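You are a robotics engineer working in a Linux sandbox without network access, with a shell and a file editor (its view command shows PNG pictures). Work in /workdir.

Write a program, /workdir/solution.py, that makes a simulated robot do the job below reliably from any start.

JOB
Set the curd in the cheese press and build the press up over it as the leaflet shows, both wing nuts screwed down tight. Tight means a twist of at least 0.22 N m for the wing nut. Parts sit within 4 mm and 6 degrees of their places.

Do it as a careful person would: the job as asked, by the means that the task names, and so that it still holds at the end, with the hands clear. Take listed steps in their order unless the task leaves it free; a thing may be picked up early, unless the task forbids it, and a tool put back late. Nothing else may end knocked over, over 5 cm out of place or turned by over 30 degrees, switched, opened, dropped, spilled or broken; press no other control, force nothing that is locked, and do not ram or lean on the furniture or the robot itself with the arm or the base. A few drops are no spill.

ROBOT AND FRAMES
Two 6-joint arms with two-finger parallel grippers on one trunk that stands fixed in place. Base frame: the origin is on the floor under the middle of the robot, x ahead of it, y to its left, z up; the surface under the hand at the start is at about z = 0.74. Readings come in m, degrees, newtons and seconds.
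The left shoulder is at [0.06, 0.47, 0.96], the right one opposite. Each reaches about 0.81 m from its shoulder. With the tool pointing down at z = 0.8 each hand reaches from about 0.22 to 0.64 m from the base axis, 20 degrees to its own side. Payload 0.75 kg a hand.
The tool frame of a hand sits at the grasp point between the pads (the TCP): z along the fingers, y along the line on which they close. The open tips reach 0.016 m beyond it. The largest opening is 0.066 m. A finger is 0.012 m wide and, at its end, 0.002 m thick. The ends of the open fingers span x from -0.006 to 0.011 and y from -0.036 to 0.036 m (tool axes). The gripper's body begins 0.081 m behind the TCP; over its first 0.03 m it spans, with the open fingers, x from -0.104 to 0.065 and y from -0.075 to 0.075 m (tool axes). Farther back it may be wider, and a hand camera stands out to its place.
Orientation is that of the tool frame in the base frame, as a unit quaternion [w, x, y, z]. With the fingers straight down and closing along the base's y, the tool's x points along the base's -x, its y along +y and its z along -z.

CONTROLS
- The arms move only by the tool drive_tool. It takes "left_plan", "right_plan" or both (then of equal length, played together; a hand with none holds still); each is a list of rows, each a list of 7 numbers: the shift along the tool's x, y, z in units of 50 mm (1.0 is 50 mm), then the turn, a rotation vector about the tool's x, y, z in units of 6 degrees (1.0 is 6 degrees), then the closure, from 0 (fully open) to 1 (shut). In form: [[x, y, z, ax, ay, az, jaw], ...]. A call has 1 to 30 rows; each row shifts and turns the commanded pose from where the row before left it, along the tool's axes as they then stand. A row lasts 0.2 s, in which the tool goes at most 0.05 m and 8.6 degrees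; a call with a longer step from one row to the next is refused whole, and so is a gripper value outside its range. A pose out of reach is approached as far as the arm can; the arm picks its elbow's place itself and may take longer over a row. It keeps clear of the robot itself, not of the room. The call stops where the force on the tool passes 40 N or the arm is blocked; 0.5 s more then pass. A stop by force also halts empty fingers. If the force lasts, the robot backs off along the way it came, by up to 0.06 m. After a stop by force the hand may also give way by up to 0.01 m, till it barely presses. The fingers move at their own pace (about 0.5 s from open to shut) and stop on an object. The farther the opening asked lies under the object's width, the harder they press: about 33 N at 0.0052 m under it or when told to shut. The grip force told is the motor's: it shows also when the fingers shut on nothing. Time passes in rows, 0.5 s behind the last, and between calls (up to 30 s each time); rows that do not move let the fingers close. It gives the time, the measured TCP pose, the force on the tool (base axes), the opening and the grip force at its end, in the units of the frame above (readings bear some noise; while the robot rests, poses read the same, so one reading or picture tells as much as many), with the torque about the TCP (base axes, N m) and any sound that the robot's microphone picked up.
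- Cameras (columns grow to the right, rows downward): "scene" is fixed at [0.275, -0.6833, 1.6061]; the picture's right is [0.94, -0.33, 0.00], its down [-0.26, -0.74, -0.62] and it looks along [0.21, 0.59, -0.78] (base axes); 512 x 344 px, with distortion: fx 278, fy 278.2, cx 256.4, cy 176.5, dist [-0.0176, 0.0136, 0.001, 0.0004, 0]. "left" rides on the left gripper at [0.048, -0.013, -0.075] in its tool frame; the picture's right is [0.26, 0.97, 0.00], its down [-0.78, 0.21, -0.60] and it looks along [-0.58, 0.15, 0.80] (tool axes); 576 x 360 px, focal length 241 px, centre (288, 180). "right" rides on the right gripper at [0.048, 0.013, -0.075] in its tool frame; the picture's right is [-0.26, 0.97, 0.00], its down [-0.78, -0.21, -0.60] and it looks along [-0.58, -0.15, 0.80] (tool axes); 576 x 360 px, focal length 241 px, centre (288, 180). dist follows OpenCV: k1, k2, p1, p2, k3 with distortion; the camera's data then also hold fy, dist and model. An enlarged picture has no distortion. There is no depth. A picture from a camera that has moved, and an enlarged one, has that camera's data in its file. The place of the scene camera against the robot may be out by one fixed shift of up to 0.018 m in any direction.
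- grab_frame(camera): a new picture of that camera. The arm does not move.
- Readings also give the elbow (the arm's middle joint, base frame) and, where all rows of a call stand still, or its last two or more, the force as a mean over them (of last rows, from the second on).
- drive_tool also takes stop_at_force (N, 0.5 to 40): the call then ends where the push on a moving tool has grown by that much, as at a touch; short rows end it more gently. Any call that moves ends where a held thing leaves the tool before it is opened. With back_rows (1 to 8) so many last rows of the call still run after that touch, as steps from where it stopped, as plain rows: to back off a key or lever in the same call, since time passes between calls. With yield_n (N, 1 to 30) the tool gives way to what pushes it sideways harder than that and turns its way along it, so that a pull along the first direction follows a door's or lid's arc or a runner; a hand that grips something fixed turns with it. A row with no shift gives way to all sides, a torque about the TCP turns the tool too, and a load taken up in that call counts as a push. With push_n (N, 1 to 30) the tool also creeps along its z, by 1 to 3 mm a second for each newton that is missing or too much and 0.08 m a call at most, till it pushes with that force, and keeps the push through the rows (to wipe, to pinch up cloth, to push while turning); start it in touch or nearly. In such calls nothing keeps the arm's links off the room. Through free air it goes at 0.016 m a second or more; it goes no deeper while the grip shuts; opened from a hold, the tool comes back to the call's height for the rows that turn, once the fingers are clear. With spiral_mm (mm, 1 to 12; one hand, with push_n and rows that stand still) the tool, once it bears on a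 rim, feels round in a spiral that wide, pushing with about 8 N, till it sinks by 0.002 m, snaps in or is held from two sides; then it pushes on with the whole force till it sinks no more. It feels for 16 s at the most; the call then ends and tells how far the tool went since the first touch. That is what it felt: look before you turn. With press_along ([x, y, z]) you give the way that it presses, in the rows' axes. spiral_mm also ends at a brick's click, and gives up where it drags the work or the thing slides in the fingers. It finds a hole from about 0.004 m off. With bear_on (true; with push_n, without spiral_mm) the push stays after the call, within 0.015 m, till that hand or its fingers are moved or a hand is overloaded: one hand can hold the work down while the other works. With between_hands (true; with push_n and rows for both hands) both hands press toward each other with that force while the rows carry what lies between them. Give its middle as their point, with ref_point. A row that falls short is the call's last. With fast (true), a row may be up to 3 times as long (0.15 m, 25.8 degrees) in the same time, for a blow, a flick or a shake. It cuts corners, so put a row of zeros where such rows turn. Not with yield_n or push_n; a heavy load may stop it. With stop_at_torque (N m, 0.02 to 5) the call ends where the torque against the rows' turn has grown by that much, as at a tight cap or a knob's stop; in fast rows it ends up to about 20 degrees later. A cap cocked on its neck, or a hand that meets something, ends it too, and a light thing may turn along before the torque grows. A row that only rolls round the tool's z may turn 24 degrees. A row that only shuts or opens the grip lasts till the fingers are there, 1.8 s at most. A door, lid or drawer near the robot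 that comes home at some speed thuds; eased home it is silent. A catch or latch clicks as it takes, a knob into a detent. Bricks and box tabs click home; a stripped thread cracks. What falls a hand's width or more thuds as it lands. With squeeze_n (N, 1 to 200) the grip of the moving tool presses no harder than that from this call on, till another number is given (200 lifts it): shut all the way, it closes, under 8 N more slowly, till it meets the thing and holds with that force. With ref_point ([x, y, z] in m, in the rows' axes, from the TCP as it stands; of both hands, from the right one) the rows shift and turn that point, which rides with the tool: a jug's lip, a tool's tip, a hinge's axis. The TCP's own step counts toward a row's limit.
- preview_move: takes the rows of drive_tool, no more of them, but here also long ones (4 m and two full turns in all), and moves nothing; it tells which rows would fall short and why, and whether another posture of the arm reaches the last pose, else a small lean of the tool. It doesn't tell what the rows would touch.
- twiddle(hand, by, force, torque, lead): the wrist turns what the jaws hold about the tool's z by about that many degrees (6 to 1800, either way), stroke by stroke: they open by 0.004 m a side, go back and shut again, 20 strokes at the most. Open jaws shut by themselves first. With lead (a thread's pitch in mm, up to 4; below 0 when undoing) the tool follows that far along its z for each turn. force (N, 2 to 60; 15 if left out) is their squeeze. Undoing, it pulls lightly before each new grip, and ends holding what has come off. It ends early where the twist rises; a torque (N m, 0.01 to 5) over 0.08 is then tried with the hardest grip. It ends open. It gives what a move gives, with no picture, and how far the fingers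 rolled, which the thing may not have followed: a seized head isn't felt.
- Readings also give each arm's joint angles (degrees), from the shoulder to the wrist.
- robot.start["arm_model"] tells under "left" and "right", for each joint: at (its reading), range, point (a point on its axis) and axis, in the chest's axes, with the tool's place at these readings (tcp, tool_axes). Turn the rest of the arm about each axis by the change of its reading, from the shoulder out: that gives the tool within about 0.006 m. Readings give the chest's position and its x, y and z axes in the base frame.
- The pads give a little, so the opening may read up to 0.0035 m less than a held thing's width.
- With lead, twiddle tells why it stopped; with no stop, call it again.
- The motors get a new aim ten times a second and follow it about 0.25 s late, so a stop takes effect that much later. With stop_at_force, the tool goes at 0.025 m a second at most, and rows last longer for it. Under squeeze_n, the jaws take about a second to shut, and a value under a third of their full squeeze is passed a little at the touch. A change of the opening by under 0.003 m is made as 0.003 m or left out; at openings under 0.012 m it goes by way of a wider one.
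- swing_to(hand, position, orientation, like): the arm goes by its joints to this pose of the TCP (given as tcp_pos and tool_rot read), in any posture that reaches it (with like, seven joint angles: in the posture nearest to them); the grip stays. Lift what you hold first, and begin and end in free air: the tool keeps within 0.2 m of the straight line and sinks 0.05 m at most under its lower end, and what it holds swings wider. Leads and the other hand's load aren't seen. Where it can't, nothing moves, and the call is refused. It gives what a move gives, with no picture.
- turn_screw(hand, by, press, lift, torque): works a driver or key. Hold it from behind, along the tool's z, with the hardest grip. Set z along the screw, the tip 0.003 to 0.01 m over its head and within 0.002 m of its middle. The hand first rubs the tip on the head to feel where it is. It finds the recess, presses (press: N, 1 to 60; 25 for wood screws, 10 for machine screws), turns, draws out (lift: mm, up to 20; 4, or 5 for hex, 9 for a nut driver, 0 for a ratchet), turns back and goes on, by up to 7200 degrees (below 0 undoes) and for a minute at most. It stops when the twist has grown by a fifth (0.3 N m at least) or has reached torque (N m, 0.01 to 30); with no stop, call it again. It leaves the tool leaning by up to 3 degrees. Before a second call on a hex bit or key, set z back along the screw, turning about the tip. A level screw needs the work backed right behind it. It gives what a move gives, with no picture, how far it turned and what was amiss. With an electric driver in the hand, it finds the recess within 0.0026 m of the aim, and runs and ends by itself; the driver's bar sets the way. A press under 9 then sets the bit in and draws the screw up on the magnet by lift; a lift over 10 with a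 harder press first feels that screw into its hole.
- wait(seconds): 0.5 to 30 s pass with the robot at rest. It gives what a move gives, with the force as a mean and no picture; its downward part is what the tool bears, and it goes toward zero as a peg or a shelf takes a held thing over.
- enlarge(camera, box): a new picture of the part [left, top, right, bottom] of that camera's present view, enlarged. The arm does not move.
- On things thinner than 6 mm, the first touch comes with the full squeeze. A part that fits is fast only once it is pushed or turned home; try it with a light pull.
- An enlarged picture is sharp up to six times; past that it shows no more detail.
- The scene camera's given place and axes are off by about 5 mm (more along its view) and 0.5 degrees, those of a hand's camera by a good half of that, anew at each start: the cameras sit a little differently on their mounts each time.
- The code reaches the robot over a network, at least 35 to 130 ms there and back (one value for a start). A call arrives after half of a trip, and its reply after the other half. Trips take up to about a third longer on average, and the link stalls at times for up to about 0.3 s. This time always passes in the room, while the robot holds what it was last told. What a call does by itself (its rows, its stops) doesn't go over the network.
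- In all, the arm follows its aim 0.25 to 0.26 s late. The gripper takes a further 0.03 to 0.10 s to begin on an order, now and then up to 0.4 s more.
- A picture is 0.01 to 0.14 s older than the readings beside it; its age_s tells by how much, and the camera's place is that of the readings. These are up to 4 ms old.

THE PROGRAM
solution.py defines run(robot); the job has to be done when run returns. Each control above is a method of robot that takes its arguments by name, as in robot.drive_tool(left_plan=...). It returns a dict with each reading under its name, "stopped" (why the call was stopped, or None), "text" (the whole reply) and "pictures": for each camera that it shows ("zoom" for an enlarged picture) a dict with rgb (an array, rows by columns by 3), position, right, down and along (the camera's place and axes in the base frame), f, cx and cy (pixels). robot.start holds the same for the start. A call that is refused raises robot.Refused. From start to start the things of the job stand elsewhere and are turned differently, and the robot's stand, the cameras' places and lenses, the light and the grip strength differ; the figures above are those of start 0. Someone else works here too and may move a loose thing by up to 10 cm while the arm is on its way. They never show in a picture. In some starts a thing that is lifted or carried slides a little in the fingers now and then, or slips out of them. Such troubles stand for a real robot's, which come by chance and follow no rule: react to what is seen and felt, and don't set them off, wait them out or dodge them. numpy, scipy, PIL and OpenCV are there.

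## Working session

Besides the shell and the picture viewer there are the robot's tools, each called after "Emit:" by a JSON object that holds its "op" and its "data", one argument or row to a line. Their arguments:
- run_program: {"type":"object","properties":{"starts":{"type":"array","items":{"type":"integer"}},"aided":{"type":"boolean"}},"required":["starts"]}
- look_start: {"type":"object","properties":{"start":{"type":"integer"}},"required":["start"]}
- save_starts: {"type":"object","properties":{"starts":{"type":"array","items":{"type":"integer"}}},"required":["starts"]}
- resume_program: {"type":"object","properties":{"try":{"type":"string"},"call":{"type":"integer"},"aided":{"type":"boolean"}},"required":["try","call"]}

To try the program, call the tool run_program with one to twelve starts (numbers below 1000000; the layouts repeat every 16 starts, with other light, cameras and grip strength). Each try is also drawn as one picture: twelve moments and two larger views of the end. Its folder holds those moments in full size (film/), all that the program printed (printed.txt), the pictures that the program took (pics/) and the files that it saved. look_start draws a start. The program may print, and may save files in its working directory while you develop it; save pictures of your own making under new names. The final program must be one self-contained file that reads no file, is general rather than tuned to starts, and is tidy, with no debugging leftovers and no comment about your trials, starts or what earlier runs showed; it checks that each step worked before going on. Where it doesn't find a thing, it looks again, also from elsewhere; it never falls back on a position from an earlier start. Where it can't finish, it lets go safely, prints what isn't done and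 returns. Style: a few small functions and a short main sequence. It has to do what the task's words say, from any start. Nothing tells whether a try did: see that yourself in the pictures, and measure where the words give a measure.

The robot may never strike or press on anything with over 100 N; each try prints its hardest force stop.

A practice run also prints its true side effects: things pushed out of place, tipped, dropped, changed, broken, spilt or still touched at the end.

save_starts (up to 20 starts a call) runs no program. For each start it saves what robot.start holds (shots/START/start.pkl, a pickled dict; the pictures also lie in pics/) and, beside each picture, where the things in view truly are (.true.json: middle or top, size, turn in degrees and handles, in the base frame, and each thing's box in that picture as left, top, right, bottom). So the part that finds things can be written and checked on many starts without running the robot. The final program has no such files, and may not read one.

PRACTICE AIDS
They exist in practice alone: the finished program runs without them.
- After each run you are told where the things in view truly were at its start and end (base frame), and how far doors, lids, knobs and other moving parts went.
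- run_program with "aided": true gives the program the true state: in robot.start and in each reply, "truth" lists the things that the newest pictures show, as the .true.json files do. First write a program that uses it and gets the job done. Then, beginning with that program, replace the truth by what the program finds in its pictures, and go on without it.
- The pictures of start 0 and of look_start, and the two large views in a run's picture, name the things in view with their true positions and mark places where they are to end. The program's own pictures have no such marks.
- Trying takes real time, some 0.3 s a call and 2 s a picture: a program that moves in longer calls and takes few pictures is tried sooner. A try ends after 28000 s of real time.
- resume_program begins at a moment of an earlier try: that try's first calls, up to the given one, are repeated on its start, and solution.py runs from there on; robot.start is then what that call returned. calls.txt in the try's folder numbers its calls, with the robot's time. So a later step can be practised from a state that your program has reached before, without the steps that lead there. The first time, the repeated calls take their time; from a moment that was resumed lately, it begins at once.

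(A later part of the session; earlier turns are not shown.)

```bash
cd /workdir; cat src/g_plan.py src/h_move.py
```

```text
# ---------------------------------------------------------------- the scene, and ways through it

STAND = Thing("stand", np.eye(4), [box((-400, 178), (-700, 700), (0, 835)), *(Tube(85, 835, 1000, at=(60, y)) for y in (-470, 470))])
TABLE_END, BACK, LIFT, REGRIP = 0.635, 0.05, 0.035, 3
# How far back from a pose the hand needs room. As the arm is soft, its fingertips may come to rest on what a part lies on.
APPROACH, EXACTLY, NEARLY = (0.003, BACK / 2, BACK), (0,), (0.006,)


def arm_balls(arm, angles, openings, load=None):
    """For some postures: middles and radii of balls that fill the hand, the forearm and the hand's load."""
    balls, poses = hand_balls(arm.side), links(arm.shoulder, angles)
    if load:
        points = apply(load[1], outer_points(load[0].kind))
        balls = np.r_[balls, np.c_[points, np.zeros((len(points), 2))]]
    hand = balls[:, :3] + np.reshape(openings, (-1, 1, 1)) * balls[:, 4:] * Y
    hand = hand @ np.swapaxes(poses[5][:, :3, :3], 1, 2) + poses[5][:, None, :3, 3]
    forearm = poses[2][:, None, :3, 3] - np.linspace(0, FOREARM, 7)[:, None] * poses[2][:, None, :3, 2]
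    return np.concatenate([hand, forearm], 1), np.r_[balls[:, 3], [38 * MM] * 7]


def gaps(middles, radii, things):
    """For each set of balls, the least distance to the things, the robot's stand and the table's ends (0.05 m at most)."""
    gap = np.minimum(TABLE_END - abs(middles[..., 1]) - radii, 0.05)
    for thing in [STAND, *things]:
        local = apply(inverse(thing.pose), middles)
        low, high = bounds(thing.solids)
        near = ((local > low - 0.09) & (local < high + 0.09)).all(-1)
        for solid in thing.solids if near.any() else ():
            gap[near] = np.minimum(gap[near], solid.distance(local[near]) - np.broadcast_to(radii, gap.shape)[near])
    return gap.min(-1)


def strain(angles):
    """How awkward postures are: 0 for easy ones, infinite for those that will not do."""
    _, shoulder, elbow, roll, pitch, spin = np.moveaxis(angles, -1, 0)
    room = np.stack([shoulder + 60, 79 - shoulder, elbow - 14, 155 - elbow, 110 - abs(roll), pitch - 12, 122 - pitch,
                     168 - abs(spin)], -1)
    cost = (np.maximum(1 - room / 15, 0) ** 2).sum(-1) + np.maximum(1.5 - elbow / 28, 0) ** 2 + (abs(roll) + abs(spin) / 3) / 300
    return np.where(room.min(-1) > 0, cost, np.inf)


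def room(arm, angles, things):
    """For some postures: how far the arm and its load keep from the things and the arm's floor."""
    middles, radii = arm_balls(arm, angles, arm.opening, arm.load)
    things = without(things, arm.load and arm.load[0])
    return np.minimum(gaps(middles, radii, things), (middles[..., 2] - radii).min(-1) - arm.floor)


def route(arm, goal, things, margin):
    """Corners (joint angles) of a way to the goal that keeps the margin wherever its ends allow, or None."""
    def clear(start, end):
        path = in_steps(arm.shoulder, [start, end], 0.012)
        away = length(links(arm.shoulder, path)[-1][:, None, :3, 3] - ends[:, :3, 3])
        return (room(arm, path, things) > np.minimum((room_at_ends - 3 * MM + 0.15 * away).min(1), margin)).all()

    ends = links(arm.shoulder, np.array([arm.angles, goal]))[-1]
    room_at_ends = room(arm, np.array([arm.angles, goal]), things)
    shifts = [*np.outer(np.arange(0.04, 0.33, 0.04), Z), *CHANCE.uniform((-0.15, -0.15, 0), (0.1, 0.15, 0.35), (40, 3))]
    stops = angles_for(arm.shoulder, np.array([arm.rest, *(shift(*by) @ end for end in ends for by in shifts)]))
    stops[:, 2] = np.maximum(stops[:, 2], 16)
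    stops = np.r_[stops, (stops[0] + stops[1::3]) / 2]
    stops = np.r_[[arm.angles, goal], stops[np.isfinite(strain(stops)) & (room(arm, stops, things) > margin)]]
    costs, checked = length((stops[:, None] - stops) * [1, 1, 0.7, 0.3, 0.3, 0.1]) + 5, set()
    for _ in range(250):
        before, way = csgraph.dijkstra(costs, indices=0, return_predecessors=True)[1], [1]
        while way[0] > 0:
            way.insert(0, before[way[0]])
        if way[0] < 0:
            break
        blocked = next((leg for leg in zip(way, way[1:]) if leg not in checked and not clear(*stops[list(leg)])), None)
        if blocked is None:
            return stops[way[1:]]
        checked.update(itertools.takewhile(lambda leg: leg != blocked, zip(way, way[1:])))
        costs[blocked] = np.inf
    return None


# ---------------------------------------------------------------- grips

# The tool's pose in a part's frame, the part's width between the fingers, the opening to come with, and a drawback.
Grip = collections.namedtuple("Grip", "pose width opening drawback")


def leaning(point, depth, width, most, drawback=0.0, frame=np.eye(4)):
    """Grips that shut along the frame's y on a point that lies depth behind the tips (mm), at leans up to the most."""
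    return [Grip(shift(*np.array(point) * MM) @ frame @ turn(Y, 180 + lean) @ shift(-3.7 * MM, 0, (depth - 16) * MM),
                 width * MM, (width + (8 if width == 41 else 12)) * MM, drawback + (lean / 45) ** 2) for lean in range(-most, most + 1, 10)]


GRIPS = {"dish": [grip for y in (-68.2, 68.2) for grip in leaning((0, y, 16), 8, 3.7, 50)],
         "hoop": [grip for y in (-47, 47) for grip in leaning((0, y, 65), 9, 4, 50)],
         "follower": leaning((0, 0, 22), 6, 20, 40),
         "block": leaning((0, 0, 35), 9, 43, 60),
         "bar": [grip for x in (-50, -25, 0, 25, 50) for skew in (0, -10, 10)
                 for grip in leaning((x, 0, 10.5), 6, 34, 10 if skew else 50, abs(x) / 100 + abs(skew) / 5, turn(X, skew))],
         "spring": leaning((0, 0, 28), 7, 18, 90),
         "washer": [*leaning((0, 0, 1.5), 4, 26, 60), *leaning((0, 0, 1.5), 1.5, 26, 30, 1.5)],
         "nut": [*leaning((0, 0, 15.5), 4, 41, 140), *leaning((0, 0, 15.5), 1.5, 41, 140, 2),
                 *(grip for spin in (90, -90) for skew in (0, -25, 25)
                   for grip in leaning((5.5, 0, 5.5), 3.5, 11, 50, 2 + abs(skew) / 10, turn(X, skew) @ turn(Y, 90) @ turn(Z, spin)))]}


SPRING_FLIP = shift(0, 0, 40 * MM) @ turn(X, 180)


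def look_alikes(kind, pose):
    """The poses in which a part fills the same space. On its way down a rod, a nut may be turned any way."""
    fixed = kind == "bar" or kind == "nut" and pose[2, 3] < TABLE + 0.19
    spins = [turn(Z, angle) for angle in range(0, 360, 180 if fixed else 15)]
    flips = [np.eye(4)] + [SPRING_FLIP] * (kind == "spring")
    return np.array([pose @ flip @ spin for flip in flips for spin in spins])


def tool_costs(arm, tools, openings, backs, rise, things):
    """How awkward tool poses are, if the hand needs room at some distances back along its axis, and to go up by rise."""
    angles = angles_for(arm.shoulder, np.array([*(tools @ shift(0, 0, -back) for back in backs),
                                                *(shift(0, 0, rise * part) @ tools for part in (0.5, 1))]))
    costs = strain(angles).max(0) + np.where((np.ptp(angles, axis=0).max(-1) < 70) & (abs(tools[..., 2, 1]) < 0.6), 0, np.inf)
    fit = np.isfinite(costs)
    if fit.any():
        middles, radii = arm_balls(arm, angles[:, fit].reshape(-1, 6), np.tile(np.broadcast_to(openings, fit.shape)[fit], len(angles)))
        gap = gaps(middles, radii, things).reshape(len(angles), -1).min(0)
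        above = (middles[..., 2] - radii).min(-1)[:len(gap)] - TABLE
        costs[fit] += np.where((gap > 0.5 * MM) & (above > -1.5 * MM), 2 * np.exp(-abs(gap) / (5 * MM)), np.inf)
        costs[fit] += np.maximum(1 - above / MM, 0) + 5 * tools[fit][:, 2, 1] ** 2
    return costs


def holding_costs(arm, kind, pose, backs, rise, things, grips):
    """For each grip and each way to hold a part with it at the pose: how awkward that is, and the tool's pose."""
    tools = look_alikes(kind, pose) @ np.array([grip.pose for grip in grips])[:, None]
    return tool_costs(arm, tools, [[grip.opening] for grip in grips], backs, rise, things), tools


def resting_places(kind, things):
    """Poses on free spots of the table, where a part can be gripped anew."""
    spots = np.array(list(itertools.product(np.arange(0.24, 0.58, 0.02), np.arange(-0.5, 0.51, 0.02), [TABLE])))
    stances = [turn(Z, yaw) for yaw in range(0, 180, 30 if kind in ("bar", "nut") else 180)]
    stances += [lying(kind, yaw) for yaw in range(0, 360, 45) if kind in ("nut", "spring")]
    places = []
    for stance in stances:
        points = spots[:, None] + apply(stance, outer_points(kind)[::1 + len(outer_points(kind)) // 40])
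        free = spots[(gaps(points, 0, things) > 25 * MM) & (points[..., 0].min(1) > 0.22)]
        for home in [(0.3, 0), (0.36, -0.3), (0.36, 0.3), (0.3, 0), (0.3, 0), (0.5, -0.45)] * (1 if len(stances) > 1 else 3):
            if len(free):
                places.append(shift(*free[length(free[:, :2] - home).argmin()]) @ stance)
                free = free[length(free[:, :2] - places[-1][:2, 3]) > 0.06]
    return places


def lift_for(thing, things):
    """How far a part has to go straight up to be free of the press."""
    rises, press = np.arange(LIFT, 0.2, 0.01), [other for other in without(things, thing) if other.fitted]
    return rises[np.argmax(gaps(apply(thing.pose, outer_points(thing.kind)) + rises[:, None, None] * Z, 0, press) > 0.015)]


def costs_at(arms, kind, pose, backs, rise, things):
    """For each arm and grip: how awkward it is to hold a part at the pose."""
    return np.concatenate([holding_costs(arm, kind, pose, backs, rise, things, GRIPS[kind])[0].min(1) for arm in arms])


def next_move(arms, thing, goal, rise, things, tries=0):
    """The first of the easiest moves that bring a part to the goal: the arm, its grip and the stopover, if there is one.
    The more tries there have been, the more the choice is left to chance."""
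    kind, grips, others = thing.kind, GRIPS[thing.kind], without(things, thing)
    out_of_sight = [max(10 * np.sign(arm.shoulder[1]) * grip.pose[1, 3], 0) for arm in arms for grip in grips]
    drawbacks = np.tile([grip.drawback for grip in grips], len(arms)) + out_of_sight + CHANCE.uniform(0, tries / 3, len(out_of_sight))
    askew = np.tile([np.inf if abs(grip.pose[2, 1]) > 0.01 else 0 for grip in grips], len(arms))
    first = costs_at(arms, kind, thing.pose, APPROACH, lift_for(thing, things), things)
    places, costs = [goal], [costs_at(arms, kind, goal, EXACTLY, rise, others) + askew]
    if (first + drawbacks + costs[0]).min() > REGRIP + 2:
        places += resting_places(kind, others)
        costs += [costs_at(arms, kind, pose, APPROACH, LIFT, others) for pose in places[1:]]
    costs, to_go = np.array(costs), np.r_[0, np.full(len(places) - 1, np.inf)]
    for _ in range(3):
        to_go[1:] = (costs[1:] + drawbacks + (costs + to_go[:, None]).min(0)).min(1) + REGRIP + tries / 2
    totals = first + drawbacks + costs + to_go[:, None]
    if not np.isfinite(totals.min()):
        return None
    place, choice = np.unravel_index(totals.argmin(), totals.shape)
    return arms[choice // len(grips)], grips[choice % len(grips)], places[place] if place else None


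# ---------------------------------------------------------------- moving and looking

class Bench:
    """The arms and all that is known to stand on the table."""

    def __init__(self, robot):
        self.robot, self.arms, self.things, self.base = robot, [Arm(robot, side) for side in SHOULDERS], [], None
        self.tries = collections.Counter()

    def other(self, arm):
        return self.arms[1 - self.arms.index(arm)]

    def around(self, arm):
        return self.things + self.other(arm).body()

    def all(self, kind):
        return [thing for thing in self.things if thing.kind == kind]

    def keep_above(self, height):
        """Has the arms travel above whatever may stand unseen, up to this height over the table."""
        for arm in self.arms:
            arm.floor = TABLE + height

    def move_press(self, pose):
        """Notes a new pose of the base, and so of all that is fitted to it."""
        motion = on_table(pose) @ inverse(self.base.pose)
        for thing in self.things:
            if thing.fitted:
                thing.pose = motion @ thing.pose


def on_table(pose):
    return shift(*place_of(pose)[:2], TABLE) @ turn(Z, heading(pose))


def travel(bench, arm, poses):
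    """Takes the tool to the first of the poses that has a clear way, the slower the narrower that is. Gives that pose."""
    for pose, margin in itertools.product(poses, (0.03, 0.017, 0.009)):
        way = route(arm, angles_for(arm.shoulder, pose), bench.around(arm), margin)
        if way is not None:
            if not arm.drive(np.repeat(way, 2, axis=0), 1.2 * margin):
                raise Trouble(f"the {arm.side} arm was stopped on its way")
            return pose
    raise Trouble(f"the {arm.side} arm found no clear way")


def raise_hand(arm, rise):
    arm.drive(angles_for(arm.shoulder, np.array([shift(0, 0, part) @ arm.pose for part in np.linspace(0, rise, 6)[1:]])), 0.02)


def park(bench, arm):
    if length(place_of(arm.rest - arm.pose)) > 0.03:
        travel(bench, arm, [arm.rest])


def go(bench, arm, poses):
    """Travels when the other arm has made room."""
    park(bench, bench.other(arm))
    return travel(bench, arm, poses)


def vantages(arm, points, things, distances, slopes, count):
    """Tool poses, unlike each other, from which the camera sees most of the points past the things.
    It looks down on them from within the given distances and slopes (degrees)."""
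    tries = 4000
    slope, compass = np.radians(CHANCE.uniform((slopes[0], 0), (slopes[1], 360), (tries, 2))).T
    along = -np.c_[np.cos(slope) * np.cos(compass), np.cos(slope) * np.sin(compass), np.sin(slope)]
    right, away = unit(np.cross(along, CHANCE.normal(size=(tries, 3)))), CHANCE.uniform(*distances, tries)
    cameras = np.tile(np.eye(4), (tries, 1, 1))
    cameras[:, :3] = np.stack([right, np.cross(along, right), along, points.mean(0) - along * away[:, None]], -1)
    tools = cameras @ inverse(camera_mount(arm.side) @ turn(X, 14))
    angles = angles_for(arm.shoulder, tools)
    costs, chosen = strain(angles) + 2 * away + np.maximum(abs(angles[:, 0]) - 50, 0) / 15, []
    fit = np.flatnonzero(np.isfinite(costs))
    if len(fit):
        covered = screened(things, np.tile(points, (len(fit), 1)), np.repeat(cameras[fit, :3, 3], len(points), 0), MM)
        costs[fit] += np.where(room(arm, angles[fit], things) > 0.04, 6 * covered.reshape(len(fit), -1).mean(1), np.inf)
    while len(chosen) < count and np.isfinite(costs.min()):
        chosen.append(costs.argmin())
        costs += np.exp(-length((angles - angles[chosen[-1]]) / 120) ** 2) + 4 * np.exp(-2 * length(along - along[chosen[-1]]) ** 2)
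    return tools[chosen]


def nearest_arm(bench, point):
    return min(bench.arms, key=lambda arm: length(arm.shoulder - point))


def look(bench, arm, points):
    """An enlarged view of the points."""
    view = arm.view(points)
    view.screens += [STAND, *bench.around(arm)]
    return view


def views_of(bench, *things, margin=0.02):
    """Close views of each of the things from two sides. The first of them is seen best."""
    first, views = things[0], []
    arm, near = nearest_arm(bench, place_of(first.pose)), 0.16 + 0.5 * length(np.subtract(*bounds(first.solids)))
    tools = vantages(arm, points_on(first), without(bench.around(arm), first), (near, near + 0.25), (35, 85), 6)
    for side in (1, 0):
        go(bench, arm, tools[side::2])
        views += [look(bench, arm, corners_of(thing, margin)) for thing in things[::-1]]
    return views


# ---------------------------------------------------------------- taking and setting down

def tools_for(bench, arm, thing, pose, backs, rise, grip):
    """The easiest tool poses that have a part in the grip at the pose."""
    around = bench.things if pose is thing.pose else without(bench.things, thing)
    (costs,), (tools,) = holding_costs(arm, thing.kind, pose, backs, rise, around, [grip])
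    return tools[np.argsort(costs)[:min(np.isfinite(costs).sum(), 5)]]


def present_grip(arm):
    return Grip(inverse(arm.load[1]), arm.opening, arm.opening + 0.011, 0)


def carry(bench, arm, pose, depth, rise):
    """Brings the load to rise above a pose or a look-alike of it, in which it can go on down by the depth. Gives that pose."""
    thing, held = arm.load
    tools = tools_for(bench, arm, thing, shift(0, 0, -depth) @ pose, NEARLY, depth + rise, present_grip(arm))
    pose = shift(0, 0, -rise) @ go(bench, arm, shift(0, 0, depth + rise) @ tools) @ held
    if pose[2, 2] < -0.9:
        pose, thing.pose, arm.load = pose @ SPRING_FLIP, thing.pose @ SPRING_FLIP, (thing, held @ SPRING_FLIP)
    look_at_load(bench, arm, 1.5, (0, -10, 10))
    return pose


def take(bench, arm, thing, grip):
    """Grips a part, after a last look at it, and lifts it."""
    lift = lift_for(thing, bench.things)
    tools = tools_for(bench, arm, thing, thing.pose, APPROACH, lift, grip)
    arm.grip(grip.opening)
    tool = go(bench, arm, tools @ shift(0, 0, -BACK)) @ shift(0, 0, BACK)
    for back in (0.02, 0.012):
        score, pose = locate(thing, [thing.pose], [look(bench, arm, corners_of(thing, 0.012))], spread_of(3, 0.7, 0.5, 4))
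        if score < 0.35:
            raise lost(thing)
        if thing.kind not in ("bar", "nut"):
            pose = pose @ turn(Z, -step_between(np.eye(4), inverse(thing.pose) @ pose)[5])
        tool, thing.pose = pose @ inverse(thing.pose) @ tool, pose
        arm.settle(tool @ shift(0, 0, -back), 1.5 * MM)
    arm.glide([tool @ shift(0, 0, MM)], 0.006, learn=0)
    off = step_between(np.eye(4), inverse(tool) @ arm.pose) * [1, 0, 1, 0, 1, 0]
    arm.grip(0, squeeze_n=200)
    if abs(arm.opening - grip.width + 1.5 * MM) > 3.5 * MM:
        let_go(arm, grip.opening, LIFT)
        raise lost(thing, "was missed by the fingers")
    arm.load = thing, inverse(grip.pose @ nudged(np.eye(4), off))
    arm.glide([shift(0, 0, lift + 0.005) @ tool])


def let_go(arm, opening, rise):
    arm.load = None
    arm.grip(opening)
    raise_hand(arm, rise)


def set_down(bench, arm, pose):
    """Puts the load on the table."""
    thing, pose = arm.load[0], carry(bench, arm, pose, 0, LIFT)
    arm.settle(shift(0, 0, 6 * MM) @ pose @ inverse(arm.load[1]), 1.5 * MM)
    arm.glide([pose @ inverse(arm.load[1])], 0.003, learn=0)
    let_go(arm, present_grip(arm).opening, LIFT)
    thing.pose = pose


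def look_at_load(bench, arm, slip, swings=(0,)):
    """Measures how the part has shifted (by about slip, in mm), swung or slid down between the fingers. Gives its match."""
    thing, axes, pads = arm.load[0], arm.pose[:3, :3], arm.pose @ shift(0.0037, 0, 0.012)
    shifts, spins = axes * [slip, 0.4, slip] * MM, axes * [1, 5, 1]
    spread = np.block([[shifts, np.cross(np.radians(spins.T), place_of(thing.pose - pads)).T], [0 * spins, spins]])
    guesses = [shift(0, 0, -sunk * slip * MM) @ pads @ turn(Y, swing) @ inverse(pads) @ thing.pose
               for sunk in (0, 2.5, 5) for swing in swings]
    score, pose = locate(thing, guesses, [look(bench, arm, corners_of(thing, 0.01))], spread)
    if score > 0.25:
        thing.pose, arm.load = pose, (thing, inverse(arm.pose) @ pose)
    return score
```

```bash
cd /workdir; cat src/h_survey.py src/i_fit.py
```

```text
# ---------------------------------------------------------------- finding the things

COUNTS = {"board": 1, "dish": 1, "hoop": 1, "follower": 1, "bar": 2, "block": 1, "washer": 2, "spring": 2, "nut": 2}
LEAST_MATCH = collections.defaultdict(lambda: 0.5, base=0.35, leaflet=0.33, board=0.35, spring=0.3, nut=0.36)
SUPPORTS = (0, 8, 16, PLATE_TOP)
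TABLE_TOP = np.array([(0.14, -0.64), (0.78, 0.64)])
TILES = np.array([(x, y, TABLE) for y in np.arange(-0.5, 0.51, 0.2) for x in (0.28, 0.46, 0.63)])
TILE = np.array(list(itertools.product((-0.15, 0, 0.15), (-0.15, 0, 0.15), [0.03])))
PARTS_HEIGHT, TALLEST, ATTEMPTS = 0.08, 0.27, 8


def may_rest(thing, things):
    """Whether the thing is clear of the others, and lies on the table or on one of them."""
    points = apply(thing.pose, outer_points(thing.kind))
    underside = points[points[:, 2] < points[:, 2].min() + 3 * MM]
    underside = np.r_[underside, [underside.mean(0)]] - 4 * MM * Z
    borne = underside[:, 2].min() < TABLE + MM or gaps(underside, 0, things) < MM
    apart = all(length(middle_of(thing) - middle_of(other)) > 12 * MM for other in things)
    return borne and apart and gaps(points, 0, things) > -3.5 * MM


def pick_out(mosaic, kind, things, count):
    """What may be things of the kind, beside the known ones, with their matches: the best first."""
    heights, found = SUPPORTS if kind in COUNTS and kind != "board" else [0], []
    for family in stances(kind):
        poses = [pose for height in heights for pose in mosaic.candidates(SHAPES[kind], shift(0, 0, height * MM) @ family, 150)]
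        guesses = (Thing(kind, pose) for _, pose in best(poses, len(poses)))
        for thing in itertools.islice((guess for guess in guesses if may_rest(guess, things)), count):
            shares, views = zip(*best([(view.shows(points_on(thing)).mean(), view) for view in mosaic.views], 4))
            score, thing.pose = locate(thing, [thing.pose], views, spread_of(mosaic.pitch / MM, 1, 3, 5), 2)
            found.append((score * min(shares[0] / 0.7, 1) * may_rest(thing, things), thing))
    return best(found, count)


def examine(bench, thing):
    """Measures a thing from close up, and searches round it in case it lies otherwise. Tells whether it is there."""
    size = length(np.subtract(*bounds(thing.solids)))
    others = [other for other in without(bench.things, thing) if not (thing.fitted and other.fitted)]
    views = [view.of(thing) for view in views_of(bench, thing, margin=0.02 + 0.05 * size)]
    mosaic = Mosaic(views, corners_of(thing, 0.04 + 0.2 * size), max(1.2 * MM, size / 150))
    fits = [(score, other.pose) for score, other in pick_out(mosaic, thing.kind, others, 5)]
    fits.append(locate(thing, [thing.pose], views, spread_of(4, 2, 5, 6)))
    score, pose = max(fits, key=lambda fit: fit[0] - 3 * max(length(place_of(fit[1] - thing.pose)) - size, 0))
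    if score < LEAST_MATCH[thing.kind]:
        return False
    if thing is bench.base:
        bench.move_press(pose if abs(step_between(thing.pose, pose)[5]) < 90 else pose @ turn(Z, 180))
    else:
        thing.pose = on_table(pose) if thing.kind == "board" else pose
    return True


def overviews(bench):
    """Views of the whole table: the scene camera's, then the hands' from high above."""
    picture = bench.robot.grab_frame(camera="scene")["pictures"]["scene"]
    camera, points = np.eye(4), np.array(list(itertools.product((0.25, 0.5, 0.8), (-0.5, 0, 0.3), [TABLE + 0.1])))
    camera[:3] = np.transpose([picture[name] for name in ("right", "down", "along", "position")])
    view = enlarged(bench.robot, "scene", camera, picture["f"], np.array(picture["rgb"].shape[1::-1]), points)
    view.screens = [STAND, *bench.arms[0].body(), *bench.arms[1].body()]
    yield view
    for arm in 3 * bench.arms:
        go(bench, arm, vantages(arm, points, [], (0.45, 0.7), (40, 85), 3))
        yield look(bench, arm, points)


def spot_leaflet(view):
    """The score and the pose with which the four sides of the leaflet's face best suit a view."""
    face = SHAPES["leaflet"][0].corners[[0, 3, 5, 2]]
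    points = np.linspace(face, np.roll(face, 1, 0), 18, axis=1)
    spots = np.array(list(itertools.product(np.arange(0.45, 0.95, 0.008), np.arange(-0.6, 0.6, 0.008), [TABLE])))
    seen = view.shows(view.eye + 0.9 * view.ray(np.stack(np.meshgrid(*map(np.arange, view.size)), -1)), 4).astype(np.float32)
    fits, blur = [], 0.005 * view.focal / length(view.eye - spots.mean(0))
    for stance in (turn(Z, yaw) for yaw in range(-120, -59, 2)):
        pixels = view.project(spots[:, None, None] + apply(stance, points))
        scores = view.agreement(pixels, unit(pixels[:, :, -1:] - pixels[:, :, :1])[..., ::-1] * [1, -1], blur) * sample(seen, pixels)
        scores = np.sqrt(np.maximum(scores.mean(-1), 0)).mean(-1) ** 2
        fits.append((scores.max(), shift(*spots[scores.argmax()]) @ stance))
    return best(fits)[0]


def find_tall_things(bench):
    """Finds the press's base and the leaflet."""
    for view in overviews(bench):
        bases = [(score, thing.pose) for score, thing in pick_out(Mosaic([view], TABLE_TOP, 5 * MM), "base", [], 12)]
        for kind, fits in (("base", bases), ("leaflet", [spot_leaflet(view)])):
            if not bench.all(kind):
                bench.things += [Thing(kind, on_table(pose)) for score, pose in fits[:1] if score > LEAST_MATCH[kind]]
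        if len(bench.things) == 2:
            bench.base = bench.all("base")[0]
            bench.base.fitted = True
            bench.all("leaflet")[0].pose[0, 3] -= 0.025
            return
    raise Trouble("the press's base or the leaflet is not to be found")


def measure_leaflet(bench):
    """Measures the leaflet from close up. Till then it is taken to stand somewhat nearer than it seemed."""
    leaflet = bench.all("leaflet")[0]
    views = [view.of(leaflet) for view in views_of(bench, leaflet, margin=0.06)]
    score, pose = best(map(spot_leaflet, views))[0]
    if score > LEAST_MATCH["leaflet"] and length(place_of(pose - leaflet.pose)) < 0.1:
        leaflet.pose = on_table(locate(leaflet, [pose], views, spread_of(5, 0.1, 0.01, 1))[1])


def missing(bench):
    return [kind for kind, count in COUNTS.items() if len(bench.all(kind)) < count]


def tile_view(bench, spot):
    arm = nearest_arm(bench, spot)
    go(bench, arm, vantages(arm, spot + TILE, bench.around(arm), (0.3, 0.45), (50, 90), 3))
    return look(bench, arm, spot + TILE)


def survey(bench, *rounds):
    """Looks at rounds of spots on the table until all parts are found, and confirms each find from close up."""
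    views, refuted = [], []
    bench.keep_above(PARTS_HEIGHT)
    for spots in filter(len, rounds):
        if not missing(bench):
            break
        views += [tile_view(bench, spot) for spot in spots]
        mosaic = Mosaic(views, TABLE_TOP, 2 * MM)
        for kind in missing(bench):
            fits = [thing for score, thing in pick_out(mosaic, kind, bench.things, 14) if score > 0.75 * LEAST_MATCH[kind]]
            for thing in fits[:6]:
                spot = points_on(thing).mean(0)
                tried = any(kind == other and length(spot - place) < 0.015 for other, place in refuted)
                if kind in missing(bench) and not tried and may_rest(thing, bench.things):
                    if examine(bench, thing) and may_rest(thing, bench.things):
                        bench.things.append(thing)
                        for view in views:
                            view.screens.append(thing)
                    else:
                        refuted.append((kind, spot))
    if missing(bench):
        raise Trouble(f"a {missing(bench)[0]} is not to be found")
    bench.keep_above(0)


def measure_arm(bench, arm):
    """Calibrates an arm and its camera on its own fingers and on the press's base."""
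    base, count = bench.base, 0
    for opening in (0.04, 0.05, 0.066):
        arm.grip(opening)
        view = arm.view(apply(arm.pose, np.array(list(itertools.product((-15, 15), (-50, 50), (-10, 30)))) * MM))
        score, pose, knowledge = sight_fingers(view, arm.pose, arm.opening)
        if score > 0.35:
            note_sighting(arm, view, pose, knowledge, False)
    for tool in vantages(arm, points_on(base), bench.around(arm), (0.27, 0.45), (35, 85), 16):
        if count < 10:
            go(bench, arm, [tool, arm.pose])
            view = look(bench, arm, corners_of(base, 0.04 if count < 2 else 0.01)).of(base)
            score, pose, knowledge = sight_base(view, base.pose, 7 if count < 3 else 3)
            if score > 0.48:
                note_sighting(arm, view, pose, knowledge, True)
                base.pose, count = calibrate([other for other in bench.arms if other.sightings], base.pose), count + 1
    if count < 5:
        raise Trouble(f"the {arm.side} camera does not find the base")


# ---------------------------------------------------------------- building the press

# A part's place on the base (mm): along the rods' line, the height of its foot, how much higher that may be,
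# and the height at which it meets its guide. The rods thicken at the ledge, where parts may catch.
Step = collections.namedtuple("Step", "kind x foot slack entry guide")
STEPS = [Step("dish", 0, 26, 3, 35, "base"), Step("hoop", 0, 30, 2.5, 35, "dish"), Step("follower", 0, 78, 4, 105, "hoop"),
         Step("block", 0, 92, 4, 110, "follower"), Step("bar", 0, 137, 8, ROD_TOP, "base"),
         *(Step("spring", x, 155, 8, ROD_TOP, "base") for x in (ROD_X, -ROD_X)), Step("bar", 0, 195, 6, ROD_TOP, "base"),
         *(Step("washer", x, 213, 6, ROD_TOP, "base") for x in (ROD_X, -ROD_X)),
         *(Step("nut", x, 223, 4, ROD_TOP, "base") for x in (ROD_X, -ROD_X))]
HOVER, PECK, LEDGE = 20, 7, 206
LEEWAY = np.array([1.5 * MM, 1.5 * MM, 0, 0, 0, 0.8])


def at_height(bench, step, height):
    """The part's pose on its way to its place, with its foot at the height (mm). It uses its play to keep to the middle."""
    guide = bench.all(step.guide)[0].pose
    spot = apply(guide, step.x * MM * X) + np.clip(place_of(bench.base.pose - guide), -0.6 * MM, 0.6 * MM)
    return shift(*spot[:2], TABLE + height * MM) @ turn(Z, heading(bench.base.pose))


def safely_in(step):
    """The height (mm) from which a part finds its place by itself."""
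    return max(step.foot, LEDGE - PECK if step.foot < LEDGE < step.entry else step.entry - 10)


def foot_height(thing):
    """How high (mm) the highest point of an upright part's foot is."""
    low, high = bounds(thing.solids)
    middle = (low + high) / 2
    return (apply(thing.pose, middle)[2] - middle[2] + length(thing.pose[2, :2] * high[:2]) - TABLE) / MM


def peepholes(bench, arm, points):
    """Two choices of tool poses, near the present one, from which the camera looks down on the points past the load."""
    (thing, held), across = arm.load, (0, -0.02, 0.02, -0.04, 0.04, -0.07, 0.07)
    poses = np.array([shift(*by) @ arm.pose for by in itertools.product(across, across, (0, 0.02, 0.045))])
    angles, sights = angles_for(arm.shoulder, poses), unit((poses @ camera_mount(arm.side))[:, :3, 3] - points.mean(0))
    costs = 0.2 * strain(angles) + np.where(room(arm, angles, bench.things) > 0.01, 0, np.inf)
    costs += 6 * length(poses[:, :3, 3] - place_of(arm.pose)) - sights[:, 2]
    for index, pose in enumerate(poses):
        camera = pose @ camera_mount(arm.side)
        eye, local = place_of(camera), apply(inverse(camera), points)
        seen = (abs(FOCAL * local[:, :2]) < 0.45 * FRAME * local[:, 2:]).all(1)
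        seen &= ~hidden(thing.solids, pose @ held, points, eye, 3 * MM) & ~hidden(fingers(arm.opening), pose, points, eye, 3 * MM)
        costs[index] -= 3 * seen.mean()
    apart = 2 * np.exp(-(length(sights - sights[costs.argmin()]) / 0.45) ** 2)
    return [poses[np.argsort(choice)[:min(np.isfinite(costs).sum(), 3)]] for choice in (costs + apart, costs)]


def find_mouth(bench, arm, step):
    """Brings the load over its guide and looks at that. Gives the part's pose where it is to meet the guide."""
    thing, guide, views = arm.load[0], bench.all(step.guide)[0], []
    mouth = carry(bench, arm, at_height(bench, step, step.entry), (step.entry - safely_in(step)) * MM, HOVER * MM)
    points = apply(guide.pose, outer_points(guide.kind))
    points = points[gaps(points[:, None], 0, [Thing(thing.kind, mouth)]) < 0.022]
    points = points[gaps(points[:, None], 0, without(without(bench.things, guide), thing)) > 0]
    for tools in peepholes(bench, arm, points):
        go(bench, arm, tools)
        views.append(look(bench, arm, np.r_[points + 8 * MM, points - 8 * MM]))
    score, pose = locate(guide, [guide.pose], views, spread_of(2, 1.5, 0.01, 0.01 if step.x else 0.3))
    if score < 0.25:
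        raise Trouble(f"the {guide.kind} is not where it was")
    mouth = pose @ inverse(guide.pose) @ mouth
    go(bench, arm, [shift(0, 0, HOVER * MM) @ mouth @ inverse(arm.load[1])])
    if look_at_load(bench, arm, 1) < 0.25:
        raise Trouble(f"the {thing.kind} is not to be seen in the hand")
    return mouth


def holding_at(arm, pose):
    """The tool's pose that has the load at the pose; at the end of the arm's reach, with the load leaning a little."""
    axis = unit(np.cross(place_of(pose) - arm.shoulder, Z))
    tools = np.array([nudged(pose, np.r_[0, 0, 0, lean * axis]) @ inverse(arm.load[1]) for lean in range(12)])
    return tools[np.minimum(angles_for(arm.shoulder, tools)[:, 2], 15).argmax()]


def seat(bench, arm, step, mouth):
    """Works the load down its guide, pecking where it catches, as far as the hand has room."""
    def tool_at(height):
        return holding_at(arm, nudged(shift(0, 0, (height - step.entry) * MM) @ mouth, lead + stray))

    thing, lead, height = arm.load[0], np.zeros(6), step.entry + 4
    others, bias = without(bench.things, thing), (place_of(mouth)[2] - TABLE) / MM - step.entry
    for peck in range(30):
        stray = CHANCE.normal(0, min(0.07 * peck, 0.6) * LEEWAY)
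        if height > step.entry:
            arm.settle(tool_at(height))
        else:
            arm.glide([tool_at(height)], 0.003, learn=0)
        target = height
        while height < target + PECK - 2:
            target = max(min(height, step.entry) - PECK * (1 + (step.entry > LEDGE > height + 3)), step.foot - 3)
            if height < safely_in(step) + 3 and np.isinf(tool_costs(arm, tool_at(target)[None], present_grip(arm).opening, EXACTLY, 0, others)):
                return
            if not arm.glide([tool_at(target)], 0.003, learn=0):
                raise Trouble(f"the {thing.kind} is stuck")
            look_at_load(bench, arm, 0.5)
            height, off = foot_height(thing) - bias, step_between(mouth, thing.pose) * (LEEWAY > 0)
            if height < step.foot + step.slack + 0.1 * peck:
                return
            if height < step.entry - 4:
                mouth = nudged(mouth, off - np.clip(off, -LEEWAY, LEEWAY))
        lead, height = np.clip(lead - 0.4 * (off - stray), -LEEWAY, LEEWAY), height + 4
    raise Trouble(f"the {thing.kind} did not go in")


def sight_on_press(bench, thing, guesses):
    """Measures the press anew, and a part on it."""
    views, before = views_of(bench, thing, bench.base), bench.base.pose
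    score, pose = locate(bench.base, [before], views[::2], spread_of(3, 1, 0.01, 1.5))
    if score < 0.25:
        raise Trouble("the base is not where it was")
    score, seen = locate(thing, pose @ inverse(before) @ guesses, views[1::2], spread_of(1.5, 2, 2, 6))
    bench.move_press(pose)
    if score < 0.3:
        raise lost(thing, "is not to be seen on the press")
    thing.pose = on_table(pose) @ inverse(pose) @ seen


def check_seat(bench, thing, step):
    """Makes sure that a part that has been let go sits in its place."""
    heights = np.r_[np.arange(step.foot, foot_height(thing) + 5, 8), foot_height(thing)]
    over = at_height(bench, step, 0) @ turn(Z, heading(thing.pose) - heading(bench.base.pose))
    thing.pose = shift(0, 0, step.foot * MM) @ over
    sight_on_press(bench, thing, np.array([shift(0, 0, height * MM) @ over for height in heights]))
    off = place_of(thing.pose - at_height(bench, step, step.foot))
    if foot_height(thing) > step.foot + step.slack + 0.5 or length(off[:2]) > 4 * MM:
        raise Trouble(f"the {thing.kind} does not sit in its place")
    thing.pose = shift(*off[:2], step.foot * MM) @ at_height(bench, step, 0) @ turn(Z, heading(thing.pose) - heading(bench.base.pose))
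    thing.fitted = True


def plan_step(bench, step):
    """The part to take for a step, the arm and the grip for it, and where to put it first; None if into its place."""
    goal, across = at_height(bench, step, safely_in(step)), at_height(bench, step._replace(x=-step.x), safely_in(step))
    loose = [thing for thing in bench.all(step.kind) if not thing.fitted]
    for thing in sorted(loose, key=lambda thing: length(place_of(thing.pose - goal)) - 0.9 * length(place_of(thing.pose - across))):
        move = next_move(bench.arms, thing, goal, (step.entry - safely_in(step) + HOVER) * MM, bench.things, bench.tries[step])
        if move:
            bench.tries[step] += 1
            return thing, *move
    for thing in loose:
        thing.lost = True
    raise Trouble(f"no hand can take a {step.kind} to its place")


def fit_part(bench, step):
    """Takes a part to its place on the press, by way of the table if the grip has to change."""
    for _ in range(5):
        thing, arm, grip, stopover = plan_step(bench, step)
        take(bench, arm, thing, grip)
        if stopover is None:
            mouth = find_mouth(bench, arm, step)
            try:
                seat(bench, arm, step, mouth)
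            except Trouble:
                if arm.load:
                    raise
            thing.lost = False
            let_go(arm, grip.opening, max(step.entry + HOVER - foot_height(thing), HOVER) * MM)
            return check_seat(bench, thing, step)
        set_down(bench, arm, stopover)
        if not examine(bench, thing):
            raise lost(thing)
    raise Trouble(f"the {step.kind} does not come to lie so that it can be taken to its place")
```

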